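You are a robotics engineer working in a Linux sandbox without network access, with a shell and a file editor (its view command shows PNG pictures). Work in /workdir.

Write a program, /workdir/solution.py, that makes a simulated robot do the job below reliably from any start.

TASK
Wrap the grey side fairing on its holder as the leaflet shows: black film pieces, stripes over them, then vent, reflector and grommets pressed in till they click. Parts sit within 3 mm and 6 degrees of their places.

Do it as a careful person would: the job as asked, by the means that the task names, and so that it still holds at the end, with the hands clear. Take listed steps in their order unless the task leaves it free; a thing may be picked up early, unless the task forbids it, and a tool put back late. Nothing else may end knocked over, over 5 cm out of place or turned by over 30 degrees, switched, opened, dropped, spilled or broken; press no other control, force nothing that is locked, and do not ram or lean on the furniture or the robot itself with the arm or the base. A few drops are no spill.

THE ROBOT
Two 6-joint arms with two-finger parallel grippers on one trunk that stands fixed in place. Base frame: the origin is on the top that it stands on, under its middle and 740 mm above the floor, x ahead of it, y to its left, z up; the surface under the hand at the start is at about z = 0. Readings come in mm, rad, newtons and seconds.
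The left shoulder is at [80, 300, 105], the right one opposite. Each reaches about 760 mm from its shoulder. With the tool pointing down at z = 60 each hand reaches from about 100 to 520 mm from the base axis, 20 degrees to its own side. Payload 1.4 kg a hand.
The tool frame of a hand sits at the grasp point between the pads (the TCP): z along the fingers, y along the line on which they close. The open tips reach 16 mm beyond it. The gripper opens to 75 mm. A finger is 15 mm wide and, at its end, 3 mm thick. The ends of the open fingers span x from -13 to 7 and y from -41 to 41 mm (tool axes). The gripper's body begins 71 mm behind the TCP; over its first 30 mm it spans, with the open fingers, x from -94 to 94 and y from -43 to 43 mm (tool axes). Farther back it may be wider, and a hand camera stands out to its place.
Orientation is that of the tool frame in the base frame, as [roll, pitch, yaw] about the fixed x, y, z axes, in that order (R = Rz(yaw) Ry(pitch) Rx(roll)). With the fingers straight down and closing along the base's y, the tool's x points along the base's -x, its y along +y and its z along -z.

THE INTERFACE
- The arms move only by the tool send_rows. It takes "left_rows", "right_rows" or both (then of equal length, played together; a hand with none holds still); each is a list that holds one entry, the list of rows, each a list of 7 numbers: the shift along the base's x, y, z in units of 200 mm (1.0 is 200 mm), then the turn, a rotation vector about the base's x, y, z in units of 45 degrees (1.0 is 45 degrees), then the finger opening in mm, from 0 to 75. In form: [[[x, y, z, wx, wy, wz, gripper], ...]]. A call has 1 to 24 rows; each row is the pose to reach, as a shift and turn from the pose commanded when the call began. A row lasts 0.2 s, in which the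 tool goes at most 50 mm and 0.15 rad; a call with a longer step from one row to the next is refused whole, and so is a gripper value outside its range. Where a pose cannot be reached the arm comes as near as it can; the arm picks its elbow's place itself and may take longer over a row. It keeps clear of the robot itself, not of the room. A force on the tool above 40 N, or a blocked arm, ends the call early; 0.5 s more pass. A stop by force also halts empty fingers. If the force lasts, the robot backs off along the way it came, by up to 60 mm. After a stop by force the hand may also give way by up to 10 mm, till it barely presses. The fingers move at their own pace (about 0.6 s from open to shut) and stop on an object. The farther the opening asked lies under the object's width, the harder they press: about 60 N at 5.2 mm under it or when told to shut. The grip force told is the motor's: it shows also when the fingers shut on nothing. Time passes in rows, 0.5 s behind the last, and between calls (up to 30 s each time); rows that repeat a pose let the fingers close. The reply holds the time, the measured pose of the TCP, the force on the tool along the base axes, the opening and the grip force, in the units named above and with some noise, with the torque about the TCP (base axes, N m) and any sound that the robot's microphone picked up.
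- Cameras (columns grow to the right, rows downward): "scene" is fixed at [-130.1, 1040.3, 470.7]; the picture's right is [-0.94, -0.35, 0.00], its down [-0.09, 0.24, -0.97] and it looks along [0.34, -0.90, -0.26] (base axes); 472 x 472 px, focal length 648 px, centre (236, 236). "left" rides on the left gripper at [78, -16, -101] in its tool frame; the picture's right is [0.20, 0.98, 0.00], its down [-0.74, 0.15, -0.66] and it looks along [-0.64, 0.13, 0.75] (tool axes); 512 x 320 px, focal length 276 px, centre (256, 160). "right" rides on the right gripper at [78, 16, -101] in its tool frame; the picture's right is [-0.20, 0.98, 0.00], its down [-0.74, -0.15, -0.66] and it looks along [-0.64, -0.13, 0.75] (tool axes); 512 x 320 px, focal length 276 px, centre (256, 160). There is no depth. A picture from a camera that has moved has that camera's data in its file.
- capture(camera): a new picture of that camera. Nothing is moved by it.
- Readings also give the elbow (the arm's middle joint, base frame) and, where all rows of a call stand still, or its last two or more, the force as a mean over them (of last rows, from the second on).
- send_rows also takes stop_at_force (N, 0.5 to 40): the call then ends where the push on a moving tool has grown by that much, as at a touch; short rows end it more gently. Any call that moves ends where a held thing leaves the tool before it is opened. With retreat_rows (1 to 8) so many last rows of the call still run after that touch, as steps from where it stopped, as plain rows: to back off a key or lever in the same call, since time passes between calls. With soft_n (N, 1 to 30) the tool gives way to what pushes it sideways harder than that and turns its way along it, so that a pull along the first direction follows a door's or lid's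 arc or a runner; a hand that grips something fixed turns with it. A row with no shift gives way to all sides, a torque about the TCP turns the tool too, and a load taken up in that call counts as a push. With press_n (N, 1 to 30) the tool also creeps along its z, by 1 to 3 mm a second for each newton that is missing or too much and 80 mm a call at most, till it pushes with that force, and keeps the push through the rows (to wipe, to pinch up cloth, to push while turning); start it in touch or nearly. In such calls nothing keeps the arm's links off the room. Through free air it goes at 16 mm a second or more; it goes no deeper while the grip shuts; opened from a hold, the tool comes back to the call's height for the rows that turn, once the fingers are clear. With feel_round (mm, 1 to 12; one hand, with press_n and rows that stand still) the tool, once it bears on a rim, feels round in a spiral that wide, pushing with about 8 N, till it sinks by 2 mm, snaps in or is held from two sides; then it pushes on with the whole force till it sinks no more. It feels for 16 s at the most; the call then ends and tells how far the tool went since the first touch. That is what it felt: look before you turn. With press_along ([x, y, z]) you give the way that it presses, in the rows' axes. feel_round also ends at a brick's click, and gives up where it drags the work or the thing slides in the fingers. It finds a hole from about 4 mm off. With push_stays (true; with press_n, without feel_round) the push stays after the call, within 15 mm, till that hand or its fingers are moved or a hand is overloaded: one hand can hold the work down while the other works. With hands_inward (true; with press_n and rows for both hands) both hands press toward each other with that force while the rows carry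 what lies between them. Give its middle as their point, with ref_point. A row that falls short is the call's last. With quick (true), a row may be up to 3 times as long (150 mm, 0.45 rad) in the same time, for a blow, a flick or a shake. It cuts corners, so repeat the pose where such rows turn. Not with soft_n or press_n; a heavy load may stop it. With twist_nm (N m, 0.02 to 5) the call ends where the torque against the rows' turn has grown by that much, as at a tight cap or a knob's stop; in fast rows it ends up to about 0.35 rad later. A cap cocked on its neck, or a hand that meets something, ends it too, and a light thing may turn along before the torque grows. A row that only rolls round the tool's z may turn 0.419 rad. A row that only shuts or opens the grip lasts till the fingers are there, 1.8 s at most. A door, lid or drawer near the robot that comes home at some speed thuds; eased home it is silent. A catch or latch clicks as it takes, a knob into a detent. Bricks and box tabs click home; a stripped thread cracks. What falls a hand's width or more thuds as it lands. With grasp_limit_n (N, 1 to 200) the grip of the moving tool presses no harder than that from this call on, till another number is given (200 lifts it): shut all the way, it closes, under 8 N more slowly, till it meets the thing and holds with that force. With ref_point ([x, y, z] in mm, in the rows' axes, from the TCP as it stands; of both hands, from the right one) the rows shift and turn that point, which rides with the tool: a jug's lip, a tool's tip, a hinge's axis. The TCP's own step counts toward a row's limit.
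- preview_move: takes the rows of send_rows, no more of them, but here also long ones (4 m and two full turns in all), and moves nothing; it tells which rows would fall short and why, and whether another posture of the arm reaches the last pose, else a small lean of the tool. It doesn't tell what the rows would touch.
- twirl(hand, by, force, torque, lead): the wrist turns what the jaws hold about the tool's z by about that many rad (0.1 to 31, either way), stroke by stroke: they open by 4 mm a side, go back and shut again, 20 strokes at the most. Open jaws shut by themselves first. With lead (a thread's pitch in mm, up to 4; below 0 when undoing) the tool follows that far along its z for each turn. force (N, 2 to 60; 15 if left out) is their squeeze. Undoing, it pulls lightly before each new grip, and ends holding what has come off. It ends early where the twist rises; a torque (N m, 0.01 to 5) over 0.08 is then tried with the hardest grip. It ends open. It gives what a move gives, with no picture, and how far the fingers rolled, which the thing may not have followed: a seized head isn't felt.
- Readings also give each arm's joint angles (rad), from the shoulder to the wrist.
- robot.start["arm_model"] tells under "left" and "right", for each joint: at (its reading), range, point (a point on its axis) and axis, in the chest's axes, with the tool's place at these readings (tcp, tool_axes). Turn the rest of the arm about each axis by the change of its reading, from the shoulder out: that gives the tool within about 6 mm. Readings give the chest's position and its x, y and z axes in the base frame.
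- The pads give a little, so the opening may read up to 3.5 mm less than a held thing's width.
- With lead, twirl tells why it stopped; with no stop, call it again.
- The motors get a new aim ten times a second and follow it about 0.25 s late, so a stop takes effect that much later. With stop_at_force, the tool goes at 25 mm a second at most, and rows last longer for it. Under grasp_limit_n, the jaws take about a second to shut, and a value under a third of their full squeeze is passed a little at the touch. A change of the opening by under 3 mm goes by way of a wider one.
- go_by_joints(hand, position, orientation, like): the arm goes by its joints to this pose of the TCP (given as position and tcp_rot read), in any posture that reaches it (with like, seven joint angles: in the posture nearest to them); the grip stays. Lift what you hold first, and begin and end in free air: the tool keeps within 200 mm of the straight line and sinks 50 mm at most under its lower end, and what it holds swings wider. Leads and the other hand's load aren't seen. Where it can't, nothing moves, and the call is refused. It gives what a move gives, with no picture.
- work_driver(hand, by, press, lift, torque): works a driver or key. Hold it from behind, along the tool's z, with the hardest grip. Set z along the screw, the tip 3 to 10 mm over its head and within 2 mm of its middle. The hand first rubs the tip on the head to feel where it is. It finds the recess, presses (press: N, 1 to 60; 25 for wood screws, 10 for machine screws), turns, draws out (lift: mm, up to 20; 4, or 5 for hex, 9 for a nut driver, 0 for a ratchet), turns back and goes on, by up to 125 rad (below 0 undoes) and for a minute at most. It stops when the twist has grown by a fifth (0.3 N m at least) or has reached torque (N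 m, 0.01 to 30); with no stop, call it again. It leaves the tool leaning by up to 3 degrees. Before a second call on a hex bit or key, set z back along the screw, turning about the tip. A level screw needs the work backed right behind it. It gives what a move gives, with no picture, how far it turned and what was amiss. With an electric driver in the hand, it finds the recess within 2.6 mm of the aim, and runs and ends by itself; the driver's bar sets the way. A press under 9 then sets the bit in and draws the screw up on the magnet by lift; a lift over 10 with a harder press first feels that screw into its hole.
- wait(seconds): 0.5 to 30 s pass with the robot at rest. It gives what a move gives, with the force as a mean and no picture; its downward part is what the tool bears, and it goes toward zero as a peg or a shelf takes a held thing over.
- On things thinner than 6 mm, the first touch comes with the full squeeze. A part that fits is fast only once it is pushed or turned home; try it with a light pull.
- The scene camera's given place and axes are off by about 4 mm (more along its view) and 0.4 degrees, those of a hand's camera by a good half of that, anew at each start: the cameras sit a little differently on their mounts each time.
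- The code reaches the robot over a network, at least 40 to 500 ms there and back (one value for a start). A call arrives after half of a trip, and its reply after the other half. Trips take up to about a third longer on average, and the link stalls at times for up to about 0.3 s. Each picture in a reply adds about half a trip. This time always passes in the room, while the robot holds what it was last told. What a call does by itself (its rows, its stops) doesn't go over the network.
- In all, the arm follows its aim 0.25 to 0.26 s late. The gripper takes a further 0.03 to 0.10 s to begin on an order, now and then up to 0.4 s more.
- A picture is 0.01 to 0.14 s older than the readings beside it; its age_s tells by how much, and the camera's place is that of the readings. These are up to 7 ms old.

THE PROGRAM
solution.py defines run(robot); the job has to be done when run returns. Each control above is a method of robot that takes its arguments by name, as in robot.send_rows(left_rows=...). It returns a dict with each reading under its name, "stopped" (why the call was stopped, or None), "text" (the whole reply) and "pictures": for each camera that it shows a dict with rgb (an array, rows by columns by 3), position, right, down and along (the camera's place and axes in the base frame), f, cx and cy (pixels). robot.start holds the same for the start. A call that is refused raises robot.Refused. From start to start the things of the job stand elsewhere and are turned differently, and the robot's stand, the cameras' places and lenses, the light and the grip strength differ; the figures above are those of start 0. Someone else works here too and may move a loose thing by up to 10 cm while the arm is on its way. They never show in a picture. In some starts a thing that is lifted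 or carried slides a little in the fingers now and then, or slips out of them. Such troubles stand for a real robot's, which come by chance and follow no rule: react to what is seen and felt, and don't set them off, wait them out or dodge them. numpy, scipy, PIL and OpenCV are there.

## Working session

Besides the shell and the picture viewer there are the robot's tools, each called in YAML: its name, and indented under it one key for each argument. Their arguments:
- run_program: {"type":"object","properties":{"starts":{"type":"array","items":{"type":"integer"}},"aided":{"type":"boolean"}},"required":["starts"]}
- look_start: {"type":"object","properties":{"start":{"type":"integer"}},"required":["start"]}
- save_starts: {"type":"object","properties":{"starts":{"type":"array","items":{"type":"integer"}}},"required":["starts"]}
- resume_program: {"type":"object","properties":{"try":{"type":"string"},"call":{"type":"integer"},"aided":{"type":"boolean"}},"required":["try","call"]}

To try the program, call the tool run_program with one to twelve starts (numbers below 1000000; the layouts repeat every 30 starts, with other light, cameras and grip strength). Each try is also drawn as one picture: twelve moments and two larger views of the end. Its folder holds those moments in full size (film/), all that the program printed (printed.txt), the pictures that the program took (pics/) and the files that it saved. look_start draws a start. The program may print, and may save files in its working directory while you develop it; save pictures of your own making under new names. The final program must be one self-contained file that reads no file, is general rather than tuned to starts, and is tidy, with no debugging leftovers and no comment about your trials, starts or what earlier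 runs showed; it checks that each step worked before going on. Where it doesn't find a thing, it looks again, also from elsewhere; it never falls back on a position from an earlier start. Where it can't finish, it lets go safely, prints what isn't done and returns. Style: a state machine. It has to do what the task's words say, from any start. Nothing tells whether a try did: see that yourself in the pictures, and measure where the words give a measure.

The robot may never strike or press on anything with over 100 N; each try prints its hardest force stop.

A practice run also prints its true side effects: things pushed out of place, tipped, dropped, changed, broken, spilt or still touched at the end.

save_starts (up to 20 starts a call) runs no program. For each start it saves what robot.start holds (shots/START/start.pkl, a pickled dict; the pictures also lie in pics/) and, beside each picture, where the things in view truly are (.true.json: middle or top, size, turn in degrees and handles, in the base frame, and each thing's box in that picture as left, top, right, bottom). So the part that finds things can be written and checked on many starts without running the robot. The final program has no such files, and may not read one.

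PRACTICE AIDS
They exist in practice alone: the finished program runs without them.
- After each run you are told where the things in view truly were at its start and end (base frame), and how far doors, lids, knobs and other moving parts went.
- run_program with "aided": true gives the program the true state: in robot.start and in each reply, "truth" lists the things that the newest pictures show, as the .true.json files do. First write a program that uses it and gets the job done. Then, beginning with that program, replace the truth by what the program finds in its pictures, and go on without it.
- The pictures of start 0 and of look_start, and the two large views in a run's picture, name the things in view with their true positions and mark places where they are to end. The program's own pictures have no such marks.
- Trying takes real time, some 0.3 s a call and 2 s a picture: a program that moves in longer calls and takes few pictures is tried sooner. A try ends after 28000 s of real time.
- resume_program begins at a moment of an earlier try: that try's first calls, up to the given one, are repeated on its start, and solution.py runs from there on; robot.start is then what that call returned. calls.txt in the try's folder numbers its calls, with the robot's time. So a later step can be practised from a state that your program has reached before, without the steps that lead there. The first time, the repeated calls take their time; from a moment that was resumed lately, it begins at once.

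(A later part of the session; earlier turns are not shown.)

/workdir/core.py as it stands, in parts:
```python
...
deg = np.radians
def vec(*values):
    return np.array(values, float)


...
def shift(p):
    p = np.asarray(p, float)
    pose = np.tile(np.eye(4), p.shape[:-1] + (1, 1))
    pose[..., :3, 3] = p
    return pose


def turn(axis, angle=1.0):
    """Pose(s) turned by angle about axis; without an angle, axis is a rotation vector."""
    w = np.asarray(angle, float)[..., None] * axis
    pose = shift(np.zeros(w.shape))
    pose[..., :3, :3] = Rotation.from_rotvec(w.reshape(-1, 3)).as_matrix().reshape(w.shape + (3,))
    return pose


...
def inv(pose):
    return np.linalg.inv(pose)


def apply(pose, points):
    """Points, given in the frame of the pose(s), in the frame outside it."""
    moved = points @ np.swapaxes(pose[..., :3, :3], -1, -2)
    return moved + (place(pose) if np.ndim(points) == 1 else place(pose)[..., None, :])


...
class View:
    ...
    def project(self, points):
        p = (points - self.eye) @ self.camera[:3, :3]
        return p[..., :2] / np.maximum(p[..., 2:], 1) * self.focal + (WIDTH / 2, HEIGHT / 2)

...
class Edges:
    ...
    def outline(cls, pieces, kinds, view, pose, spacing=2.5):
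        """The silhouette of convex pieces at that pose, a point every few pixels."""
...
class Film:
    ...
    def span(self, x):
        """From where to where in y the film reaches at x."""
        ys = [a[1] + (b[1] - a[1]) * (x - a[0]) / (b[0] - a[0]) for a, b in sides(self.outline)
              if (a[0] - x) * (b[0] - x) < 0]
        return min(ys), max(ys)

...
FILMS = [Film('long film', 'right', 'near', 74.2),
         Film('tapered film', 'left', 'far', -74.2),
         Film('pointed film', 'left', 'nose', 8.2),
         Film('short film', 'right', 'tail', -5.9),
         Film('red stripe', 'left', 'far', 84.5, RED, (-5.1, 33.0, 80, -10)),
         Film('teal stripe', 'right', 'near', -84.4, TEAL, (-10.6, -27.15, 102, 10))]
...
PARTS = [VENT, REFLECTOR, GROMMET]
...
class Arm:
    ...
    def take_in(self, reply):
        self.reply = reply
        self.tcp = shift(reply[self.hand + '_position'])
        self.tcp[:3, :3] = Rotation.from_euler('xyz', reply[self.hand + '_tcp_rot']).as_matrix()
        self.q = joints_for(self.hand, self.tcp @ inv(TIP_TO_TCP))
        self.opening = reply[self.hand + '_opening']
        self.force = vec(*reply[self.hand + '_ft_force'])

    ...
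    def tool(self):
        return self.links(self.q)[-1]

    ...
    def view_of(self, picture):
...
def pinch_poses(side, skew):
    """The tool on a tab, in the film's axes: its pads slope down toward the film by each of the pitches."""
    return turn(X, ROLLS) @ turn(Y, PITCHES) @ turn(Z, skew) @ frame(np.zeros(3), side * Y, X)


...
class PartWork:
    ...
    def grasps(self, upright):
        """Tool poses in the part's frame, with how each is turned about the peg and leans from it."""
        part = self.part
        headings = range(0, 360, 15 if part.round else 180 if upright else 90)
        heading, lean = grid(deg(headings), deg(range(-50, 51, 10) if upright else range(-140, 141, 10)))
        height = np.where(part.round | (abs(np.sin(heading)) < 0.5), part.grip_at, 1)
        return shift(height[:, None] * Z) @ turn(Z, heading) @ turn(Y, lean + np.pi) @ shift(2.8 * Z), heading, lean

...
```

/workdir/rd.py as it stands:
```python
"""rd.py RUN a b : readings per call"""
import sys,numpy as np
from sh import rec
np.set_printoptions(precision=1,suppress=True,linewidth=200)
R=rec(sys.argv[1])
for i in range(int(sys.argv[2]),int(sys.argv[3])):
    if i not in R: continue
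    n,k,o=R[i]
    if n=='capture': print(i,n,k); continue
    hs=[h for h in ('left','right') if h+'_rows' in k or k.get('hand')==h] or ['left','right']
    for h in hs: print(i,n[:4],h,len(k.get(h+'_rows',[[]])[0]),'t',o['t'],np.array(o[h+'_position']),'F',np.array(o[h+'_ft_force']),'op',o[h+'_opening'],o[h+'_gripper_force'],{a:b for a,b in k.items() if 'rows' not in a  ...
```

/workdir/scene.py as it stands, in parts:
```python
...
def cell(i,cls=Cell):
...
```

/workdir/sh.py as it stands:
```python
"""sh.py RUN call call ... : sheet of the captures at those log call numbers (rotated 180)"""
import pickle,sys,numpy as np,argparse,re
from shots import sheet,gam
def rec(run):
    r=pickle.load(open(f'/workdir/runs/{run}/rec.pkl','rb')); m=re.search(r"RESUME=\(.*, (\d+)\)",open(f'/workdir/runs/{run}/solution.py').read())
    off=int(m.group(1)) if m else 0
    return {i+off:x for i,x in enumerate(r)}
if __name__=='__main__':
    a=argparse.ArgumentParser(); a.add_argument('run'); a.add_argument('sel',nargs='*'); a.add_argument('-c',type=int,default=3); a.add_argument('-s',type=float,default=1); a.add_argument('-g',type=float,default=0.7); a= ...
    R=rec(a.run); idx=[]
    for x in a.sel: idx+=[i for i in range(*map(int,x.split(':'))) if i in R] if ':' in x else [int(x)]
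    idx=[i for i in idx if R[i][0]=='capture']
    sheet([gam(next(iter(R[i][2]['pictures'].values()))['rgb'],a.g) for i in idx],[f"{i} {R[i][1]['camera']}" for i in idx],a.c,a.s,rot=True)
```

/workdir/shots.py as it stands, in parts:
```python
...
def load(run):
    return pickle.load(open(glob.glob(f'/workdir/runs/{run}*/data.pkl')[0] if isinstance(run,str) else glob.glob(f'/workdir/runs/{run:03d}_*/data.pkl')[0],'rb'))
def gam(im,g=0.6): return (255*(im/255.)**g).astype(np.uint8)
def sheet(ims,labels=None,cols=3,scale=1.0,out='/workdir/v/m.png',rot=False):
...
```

View /workdir/v/m.png

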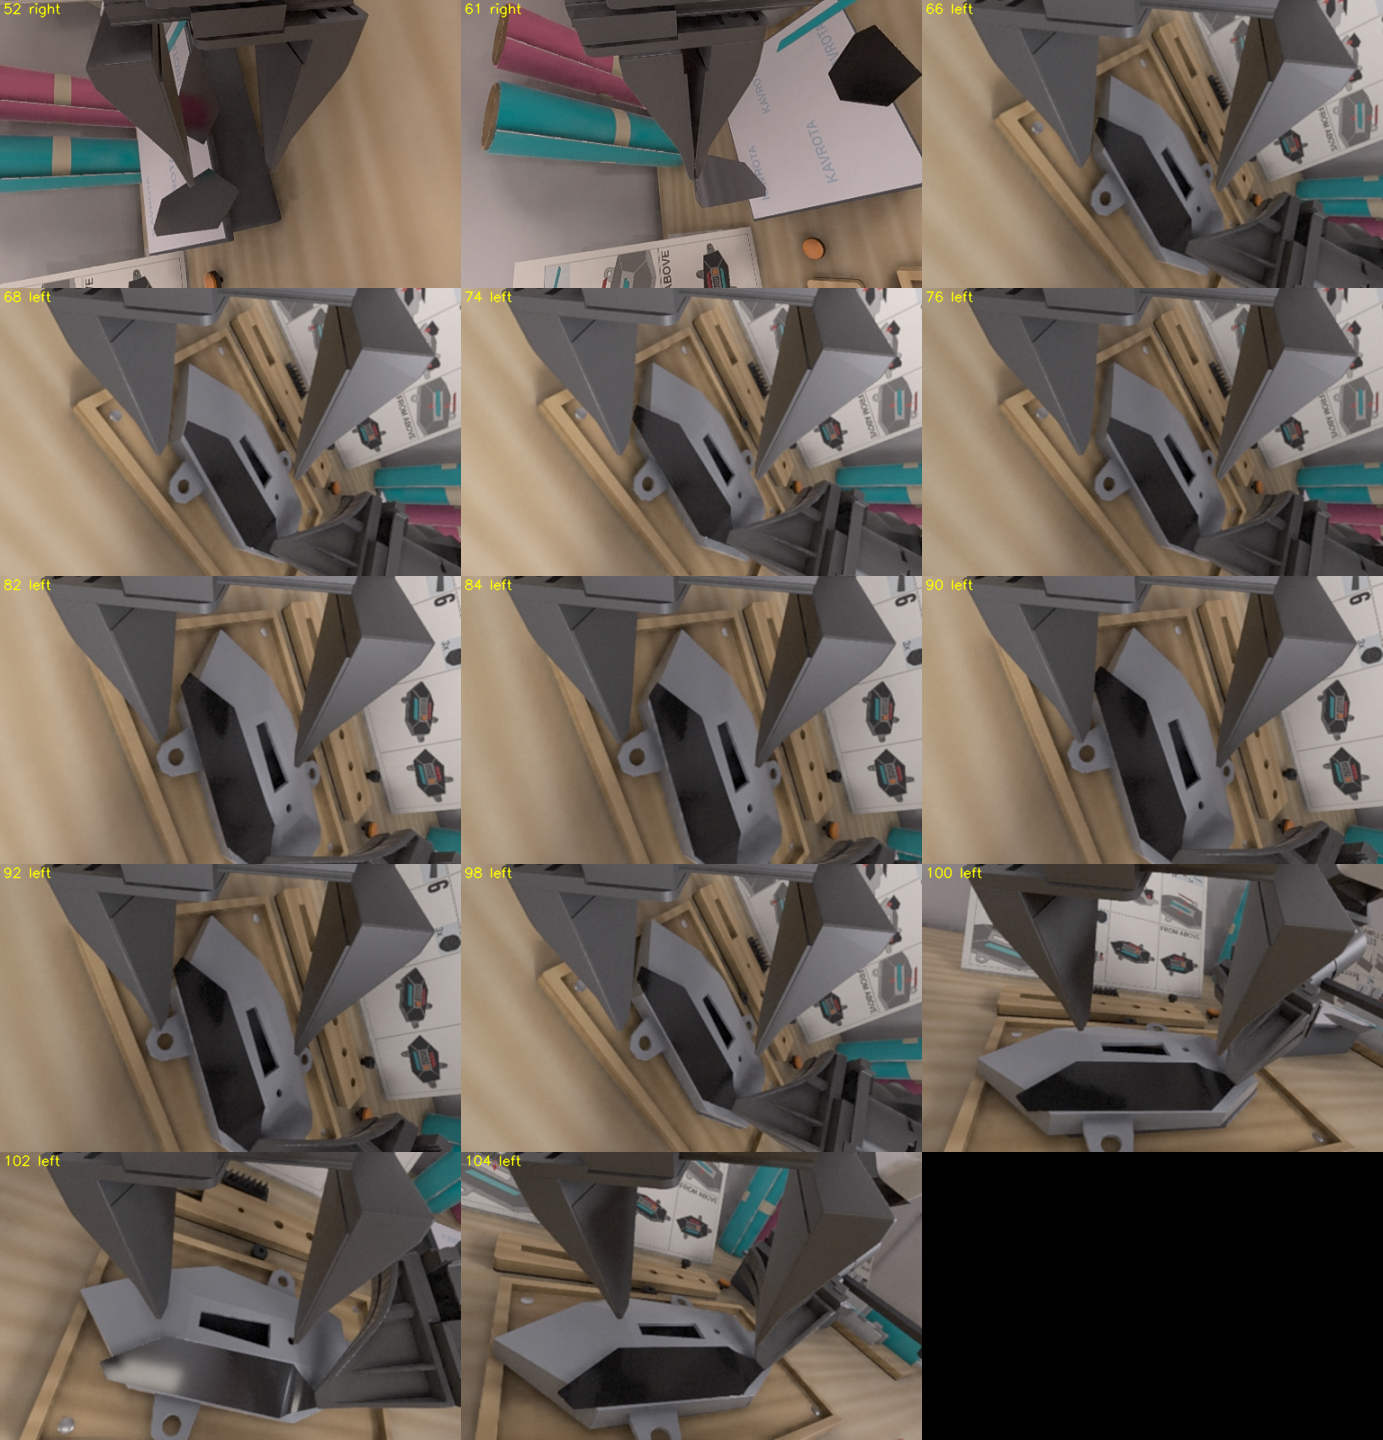

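```bash
cd /workdir; ls runs | tr '\n' ' '; python3 rd.py 032_start30 68 92 | cut -c1-120; python3 - <<'E'
import core,numpy as np
for f in core.FILMS: print(f.name, round(f.length,1), np.ptp(f.outline[:,1]).round(1), f.outline[:,:2].round(1).tolist())
E
```

```text
002_start1 003_start9 005_start3 006_start3 007_start3 008_start3 009_start3 010_start3 011_start3 012_start3 013_start14 013_start3 013_start5 014_start3 015_start0 015_start20 015_start3 015_start7 016_start0 016_start20 016_start3 016_start7 017_start3 018_start3 019_start3 020_start3 021_start123 021_start153 021_start183 021_start213 021_start243 021_start273 021_start3 021_start303 021_start33 021_start333 021_start63 021_start93 022_start3 023_start3 024_start3 025_start3 026_start3 027_start3 028_start3 029_start0 029_start21 029_start23 029_start3 029_start8 029_start9 030_start3 031_start1 031_start16 031_start2 031_start21 031_start23 031_start24 031_start26 031_start29 031_start3 031_start33 031_start7 031_start8 032_start0 032_start14 032_start30 032_start35 032_start37 032_start5 032_start7 032_start90 68 capture {'camera': 'left'}
69 send left 7 t 133.4 [213.2 -97.1  71.7] F [-0.7  2.  -0.7] op 0.0 45.8 {} 
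70 send left 3 t 134.6 [219.4 -98.2  63.6] F [ 0.3 -0.7  0.6] op 0.0 46.3 {} 
71 send left 22 t 139.6 [ 219.2 -150.7   53.7] F [-2.1  1.2  6.1] op 0.0 45.8 {} 
72 send right 5 t 141.2 [ 224.  -258.1   60.7] F [ 0.5 -0.3 -0.1] op 8.0 0.0 {} 
73 send right 5 t 142.7 [ 226.8 -284.3   81.2] F [ 0.3  0.4 -0.4] op 8.0 0.0 {} 
74 send left 7 t 144.7 [ 208.  -152.7   69.9] F [-0.1 -0.1 -0.8] op 0.0 46.1 {} 
75 send right 12 t 147.7 [ 322.9 -377.   224.6] F [ 0.1 -0.8 -0.5] op 8.0 0.1 {} 
76 send left 3 t 149.1 [222.4 -94.   76.4] F [ 1.5 -3.2  1.3] op 0.0 46.0 {} 
77 send left 3 t 150.3 [225.  -91.9  66.8] F [-0.5 -0.2 -0.5] op 0.0 46.2 {} 
78 send left 24 t 155.7 [230.  -99.5  62.6] F [-0.3 -0.1 -1. ] op 0.0 46.5 {} 
79 send left 24 t 161.0 [ 216.8 -122.8   61.6] F [-0.6  0.3 -1. ] op 0.0 46.3 {} 
80 send left 24 t 166.4 [ 243.1 -132.    67.8] F [ 0.1  0.5 -0.4] op 0.0 45.8 {} 
81 send left 24 t 171.7 [ 215.6 -144.3   62.6] F [-1.5  2.1 -1.7] op 0.0 46.4 {} 
82 send left 24 t 177.3 [ 242.7 -151.4   69. ] F [ 0.7 -1.3  0.2] op 0.0 46.0 {} 
83 send left 24 t 182.6 [ 214.1 -164.6   59.7] F [ 0.7  0.9 -0.5] op 0.0 46.4 {} 
84 send left 24 t 188.0 [ 242.5 -174.3   70.2] F [ 0.4 -0.4 -0.6] op 0.0 46.3 {} 
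85 send left 24 t 193.4 [ 213.3 -184.1   60.6] F [ 1.8 -3.6 -0.5] op 0.0 46.1 {} 
86 send left 24 t 198.8 [ 244.6 -195.9   69.9] F [ 1.1  0.  -0.3] op 0.0 46.2 {} 
87 send left 24 t 204.1 [ 212.3 -204.5   61.6] F [-0.1  1.2 -1.2] op 0.0 45.8 {} 
88 send left 24 t 209.5 [ 243.5 -213.9   73. ] F [-0.2  1.2 -1.3] op 0.0 45.6 {} 
89 send left 24 t 214.9 [ 211.3 -214.    59.7] F [-0.2 -1.   0. ] op 0.0 46.7 {} 
90 send left 24 t 220.4 [ 238.1 -225.2   70.6] F [ 0.1  1.5 -0.9] op 0.0 45.9 {} 
long film 165.9 42.6 [[47.4, -21.3], [82.9, 3.0], [74.9, 13.1], [-50.1, 21.3], [-82.9, 3.4], [-53.4, -21.3]]
tapered film 156.5 40.8 [[47.5, -20.4], [78.2, 4.1], [-35.4, 20.4], [-78.2, -4.2], [-53.4, -20.4]]
pointed film 75.6 70.8 [[37.8, 19.6], [11.3, 35.4], [-37.8, 9.6], [1.4, -35.4], [37.8, -12.4]]
short film 61.4 80.9 [[30.7, 16.4], [-0.7, 40.4], [-30.7, 25.5], [-20.4, -38.3], [-3.3, -40.4], [30.7, -15.8]]
red stripe 80.0 12.0 [[-30.0, -6.0], [40.0, -6.0], [30.0, 6.0], [-40.0, 6.0]]
teal stripe 102.0 12.0 [[-51.0, -6.0], [41.0, -6.0], [51.0, 6.0], [-41.0, 6.0]]
```

View /workdir/runs/032_start30/film.png

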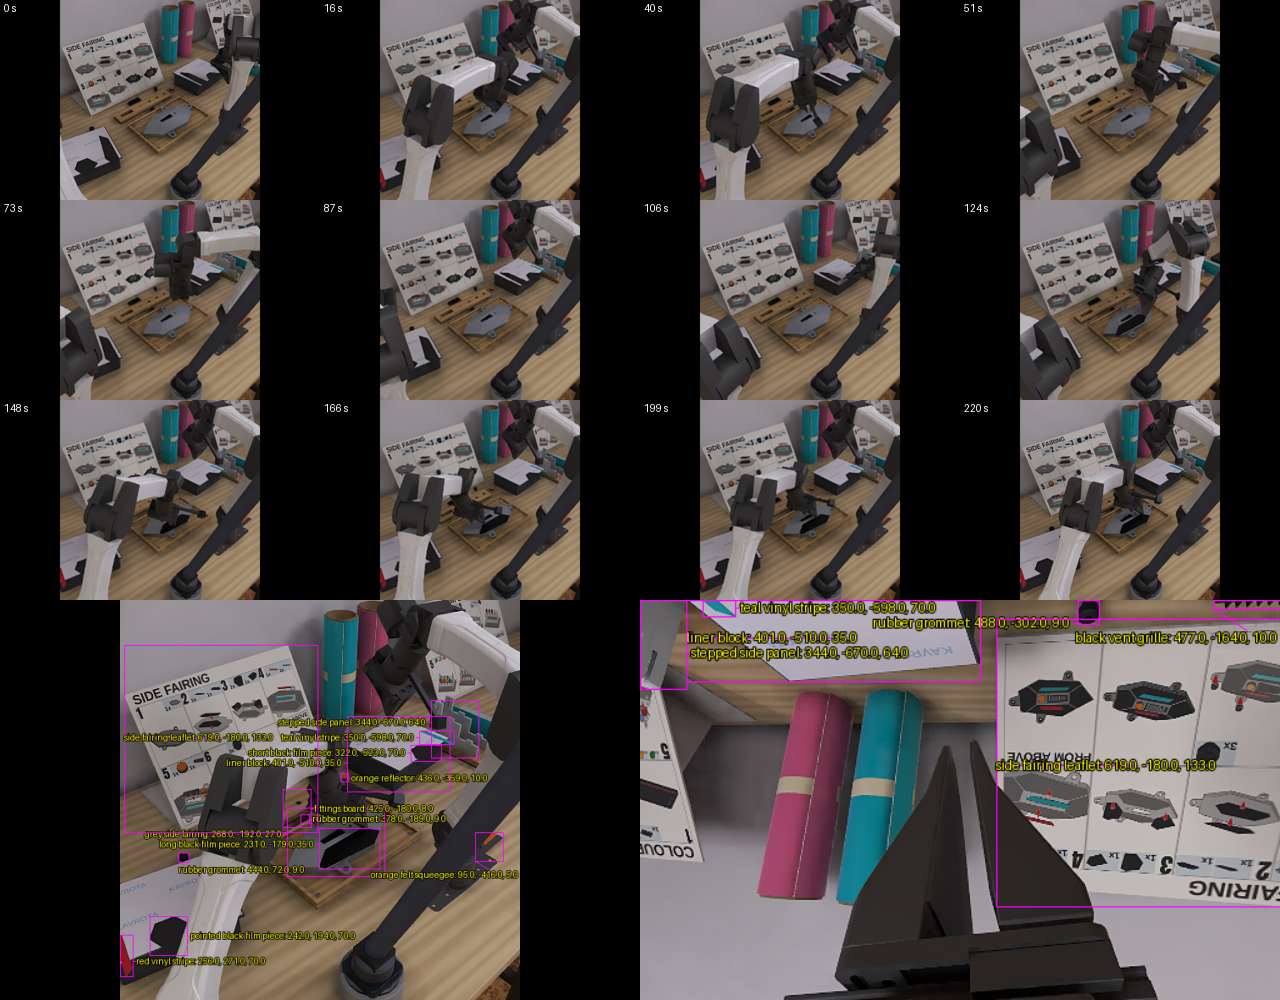

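```bash
cd /workdir; cat > ck.py <<'E'
"""load(RUN) -> (namespace, {call: job loader}, rec)"""
import pickle,io,runpy,os,sys,numpy as np,core
from sh import rec
class FR:
    class Refused(Exception): pass
def job(run,call):
    ck=pickle.load(open(f'/workdir/runs/{run}/ck.pkl','rb')); call=max(k for k in ck if k<=call)
    class U(pickle.Unpickler):
        def persistent_load(s,p): return FR() if p=='robot' else core.FILMS[p[1]] if p[0]=='film' else core.PARTS[p[1]] if p[0]=='part' else getattr(core,p[1])
    return U(io.BytesIO(ck[call])).load()
def view(J,R,call):
    """the view of that capture, with the arms as they stood"""
    for a in J.cell.arms.values():
        a.take_in(R[max(k for k in R if k<call and R[k][0]!='capture')][2])
    h=R[call][1]['camera']; pic=R[call][2]['pictures'][h]
    v=J.cell.arms[h].view_of(pic); v.rgb=pic['rgb']; return v
E
cat > t_droop.py <<'E'
import ck,cv2,sys,numpy as np
from core import *
from scipy.optimize import minimize
from shots import sheet,gam
def chain(film,pitch,k,n):
    l=film.length/n; xs=-film.length/2+l*np.arange(n+1)
    w=np.array([np.mean([np.ptp(film.span(x)) for x in np.linspace(a+.1,b-.1,7)]) for a,b in zip(xs,xs[1:])]); wh=np.array([np.ptp(film.span(x+.01)) for x in xs[1:-1]])
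    def E(a):
        th=np.r_[pitch,a]; z=-np.cumsum(l*np.sin(th))+l*np.sin(th)/2
        return (w*z).sum()/l+0.5*k*(wh*np.diff(th)**2).sum()
    return xs,np.r_[pitch,minimize(E,np.full(n-1,pitch)).x]
ims=[]
for run,call in (('032_start90',61),('032_start30',61)):
    R=ck.rec(run); J=ck.job(run,call); v=ck.view(J,R,call); W=J.work; film=W.film
    g=W.grasps[3]; tabpose=v.tool@inv(pinch_poses(np.sign(g[1,0]),0)[0]) 
    hold=v.tool@inv(g)   # film axes at the hold
    pitch=W.pitches[3]; print(np.degrees(pitch),hold[:3,2])
    im=cv2.resize(gam(v.rgb,0.7),None,fx=3,fy=3,interpolation=cv2.INTER_CUBIC)
    for k,col in ((2,(255,0,0)),(8,(0,255,0)),(25,(0,100,255))):
        xs,th=chain(film,pitch,k,7); print(k,np.degrees(th).round())
        T=hold@turn(Y,pitch)@shift(-film.hold(W.edge))
        for i in range(7):
            if i: T=T@shift(xs[i]*X)@turn(Y,th[i]-th[i-1])@shift(-xs[i]*X)
            X_=np.linspace(xs[i]+.01,xs[i+1]-.01,8); S=np.array([film.span(x) for x in X_])
            for s in S.T: cv2.polylines(im,[np.int32(v.project(apply(T,np.c_[X_,s,0*s]))*3)],False,col,1)
    ims.append(np.ascontiguousarray(im[:600,400:1200]))
sheet(ims,['a','b'],2,1,rot=True)
E
python3 t_droop.py
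```

```text
40.0 [0.00219916 0.02921739 0.99957066]
2 [40. 79. 87. 89. 90. 90. 90.]
8 [40. 68. 78. 82. 84. 85. 85.]
25 [40. 57. 64. 69. 71. 72. 72.]
40.0 [ 0.01887747 -0.00807962  0.99978916]
2 [40. 79. 87. 89. 90. 90. 90.]
8 [40. 68. 78. 82. 84. 85. 85.]
25 [40. 57. 64. 69. 71. 72. 72.]
```

View /workdir/v/m.png

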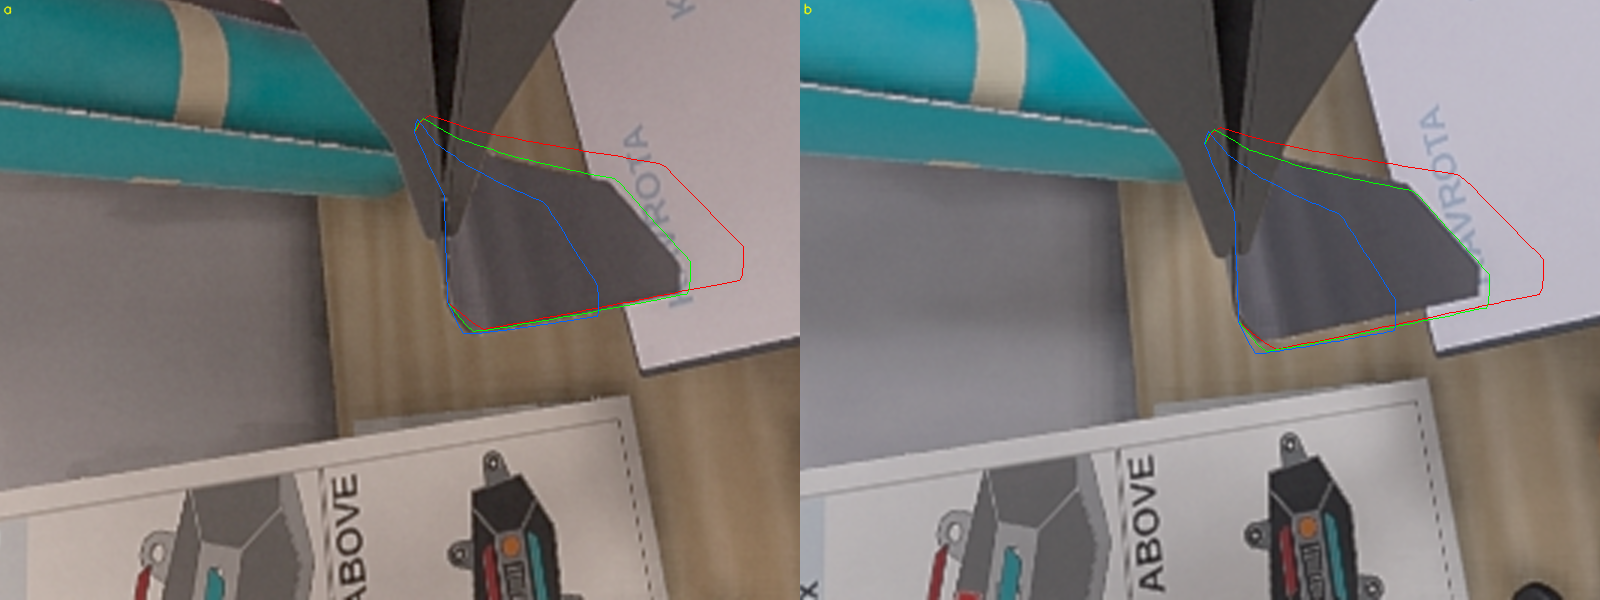

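```bash
cd /workdir; cat > t_path.py <<'E'
from core import *
from scipy.optimize import minimize
np.set_printoptions(precision=1,suppress=True,linewidth=200)
def shape(film,pitch,h,n,start=None):
    l=film.length/n; xs=-film.length/2+l*np.arange(n+1); ls=np.r_[xs[1]-film.held,np.full(n-1,l)]
    w=np.array([np.mean([np.ptp(film.span(x)) for x in np.linspace(a+.1,b-.1,7)]) for a,b in zip(xs,xs[1:])]); wh=np.array([np.ptp(film.span(x+.01)) for x in xs[1:-1]])
    k=113000/l**3
    def E(a):
        th=np.r_[pitch,a]; z=-np.cumsum(ls*np.sin(th))
        return (w*(z+ls*np.sin(th)/2)).sum()/l+0.5*k*(wh*np.diff(th)**2).sum()+5*(np.minimum(z+h,0)**2).sum()
    th=np.r_[pitch,minimize(E,np.zeros(n-1)).x]
    return (ls*np.cos(th)).sum(),(ls*np.sin(th)).sum(),np.degrees(th)
for f in FILMS:
    n=max(3,round(f.length/23.5)); free=f.length/2-f.held
    for p in (20,40,55):
        x,h0,th=shape(f,deg(p),999,n); print(f.name,n,'free %.0f'%free,'pitch',p,'hang slack %.1f h %.1f'%(free-x,h0),th)
        hs=h0*vec(.97,.9,.8,.65,.5,.35,.2,.1); r=[shape(f,deg(p),h,n) for h in hs]
        print('     h',hs,'slack',np.array([free-a[0] for a in r]),'flat',[int((a[2]<3).sum()) for a in r])
E
python3 t_path.py
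```

```text
long film 7 free 150 pitch 20 hang slack 107.7 h 138.8 [20.  58.  71.7 78.2 81.1 82.1 82.4]
     h [134.6 124.9 111.   90.2  69.4  48.6  27.8  13.9] slack [92.8 71.4 52.7 35.1 24.1 13.3  5.4  1.9] flat [0, 0, 0, 0, 1, 2, 3, 4]
long film 7 free 150 pitch 40 hang slack 119.0 h 144.1 [40.  67.3 77.1 81.7 83.7 84.4 84.6]
     h [139.8 129.7 115.3  93.7  72.   50.4  28.8  14.4] slack [100.3  77.5  58.4  40.6  28.1  16.3   7.2   3.2] flat [0, 0, 0, 0, 1, 2, 3, 4]
long film 7 free 150 pitch 55 hang slack 128.0 h 147.0 [55.  74.2 81.  84.2 85.6 86.1 86.3]
     h [142.6 132.3 117.6  95.5  73.5  51.4  29.4  14.7] slack [106.1  82.8  63.6  45.9  31.9  19.1   9.2   4.8] flat [0, 0, 0, 0, 1, 2, 3, 5]
tapered film 7 free 140 pitch 20 hang slack 94.7 h 128.9 [20.  56.5 68.6 74.8 77.7 78.7 79. ]
     h [125.  116.  103.1  83.8  64.4  45.1  25.8  12.9] slack [82.9 64.5 47.5 31.2 20.9 11.7  4.7  1.7] flat [0, 0, 0, 0, 0, 1, 3, 4]
tapered film 7 free 140 pitch 40 hang slack 107.1 h 134.5 [40.  66.3 74.9 79.3 81.3 82.1 82.2]
     h [130.4 121.  107.6  87.4  67.2  47.1  26.9  13.4] slack [91.7 71.1 53.3 36.5 25.4 14.8  6.5  2.8] flat [0, 0, 0, 0, 1, 2, 3, 4]
tapered film 7 free 140 pitch 55 hang slack 116.9 h 137.5 [55.  73.5 79.5 82.5 84.  84.5 84.6]
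     h [133.4 123.8 110.   89.4  68.8  48.1  27.5  13.8] slack [98.2 76.5 58.3 41.4 28.9 17.3  8.2  4.1] flat [0, 0, 0, 0, 1, 2, 3, 4]
pointed film 3 free 60 pitch 20 hang slack 10.6 h 33.3 [20.  35.5 37.9]
     h [32.3 29.9 26.6 21.6 16.6 11.6  6.7  3.3] slack [9.8 8.3 6.4 4.1 2.5 1.4 0.8 0.6] flat [0, 0, 0, 0, 0, 0, 1, 2]
pointed film 3 free 60 pitch 40 hang slack 22.0 h 46.0 [40.  51.8 53.6]
     h [44.6 41.4 36.8 29.9 23.  16.1  9.2  4.6] slack [20.3 16.9 12.9  8.5  5.4  3.5  2.4  2.2] flat [0, 0, 0, 0, 0, 0, 1, 2]
pointed film 3 free 60 pitch 55 hang slack 32.3 h 52.9 [55.  63.5 64.8]
     h [51.3 47.6 42.3 34.4 26.4 18.5 10.6  5.3] slack [29.5 24.  18.2 12.1  8.1  5.7  4.2  4. ] flat [0, 0, 0, 0, 0, 0, 1, 2]
short film 3 free 45 pitch 20 hang slack 4.5 h 19.7 [20.  25.6 27.1]
     h [19.1 17.7 15.7 12.8  9.8  6.9  3.9  2. ] slack [4.2 3.6 2.9 2.  1.3 0.8 0.5 0.3] flat [0, 0, 0, 0, 0, 0, 1, 1]
short film 3 free 45 pitch 40 hang slack 13.0 h 31.8 [40.  44.4 45.6]
     h [30.8 28.6 25.4 20.7 15.9 11.1  6.4  3.2] slack [12.2 10.4  8.2  5.6  3.7  2.5  1.5  1.2] flat [0, 0, 0, 0, 0, 0, 1, 1]
short film 3 free 45 pitch 55 hang slack 21.5 h 38.6 [55.  58.3 59.1]
     h [37.4 34.7 30.9 25.1 19.3 13.5  7.7  3.9] slack [20.  16.8 13.1  8.9  6.   4.2  2.7  2.2] flat [0, 0, 0, 0, 0, 0, 1, 1]
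red stripe 3 free 64 pitch 20 hang slack 10.1 h 34.0 [20.  33.2 36.1]
     h [32.9 30.6 27.2 22.1 17.  11.9  6.8  3.4] slack [9.4 7.9 6.1 4.  2.4 1.4 0.8 0.6] flat [0, 0, 0, 0, 0, 0, 1, 2]
red stripe 3 free 64 pitch 40 hang slack 22.4 h 48.4 [40.  50.1 52.3]
     h [46.9 43.6 38.7 31.5 24.2 16.9  9.7  4.8] slack [20.7 17.2 13.1  8.7  5.7  3.9  2.7  2.6] flat [0, 0, 0, 0, 0, 0, 1, 2]
red stripe 3 free 64 pitch 55 hang slack 33.7 h 56.3 [55.  62.3 63.9]
     h [54.6 50.7 45.  36.6 28.1 19.7 11.3  5.6] slack [30.7 25.  19.  12.8  8.9  6.6  4.7  4.7] flat [0, 0, 0, 0, 0, 1, 1, 2]
teal stripe 4 free 86 pitch 20 hang slack 26.9 h 60.7 [20.  42.5 51.1 53. ]
     h [58.9 54.6 48.6 39.4 30.3 21.2 12.1  6.1] slack [24.8 20.5 15.5  9.7  5.7  3.1  1.5  0.7] flat [0, 0, 0, 0, 0, 0, 1, 2]
teal stripe 4 free 86 pitch 40 hang slack 42.0 h 73.1 [40.  56.6 62.8 64.2]
     h [70.9 65.8 58.4 47.5 36.5 25.6 14.6  7.3] slack [38.1 30.9 23.1 14.8  9.4  6.2  3.5  2.3] flat [0, 0, 0, 0, 0, 1, 2, 2]
teal stripe 4 free 86 pitch 55 hang slack 54.5 h 79.6 [55.  66.8 71.2 72.2]
     h [77.3 71.7 63.7 51.8 39.8 27.9 15.9  8. ] slack [48.6 38.6 28.9 19.1 12.9  9.1  5.4  4.1] flat [0, 0, 0, 0, 0, 1, 2, 3]
```

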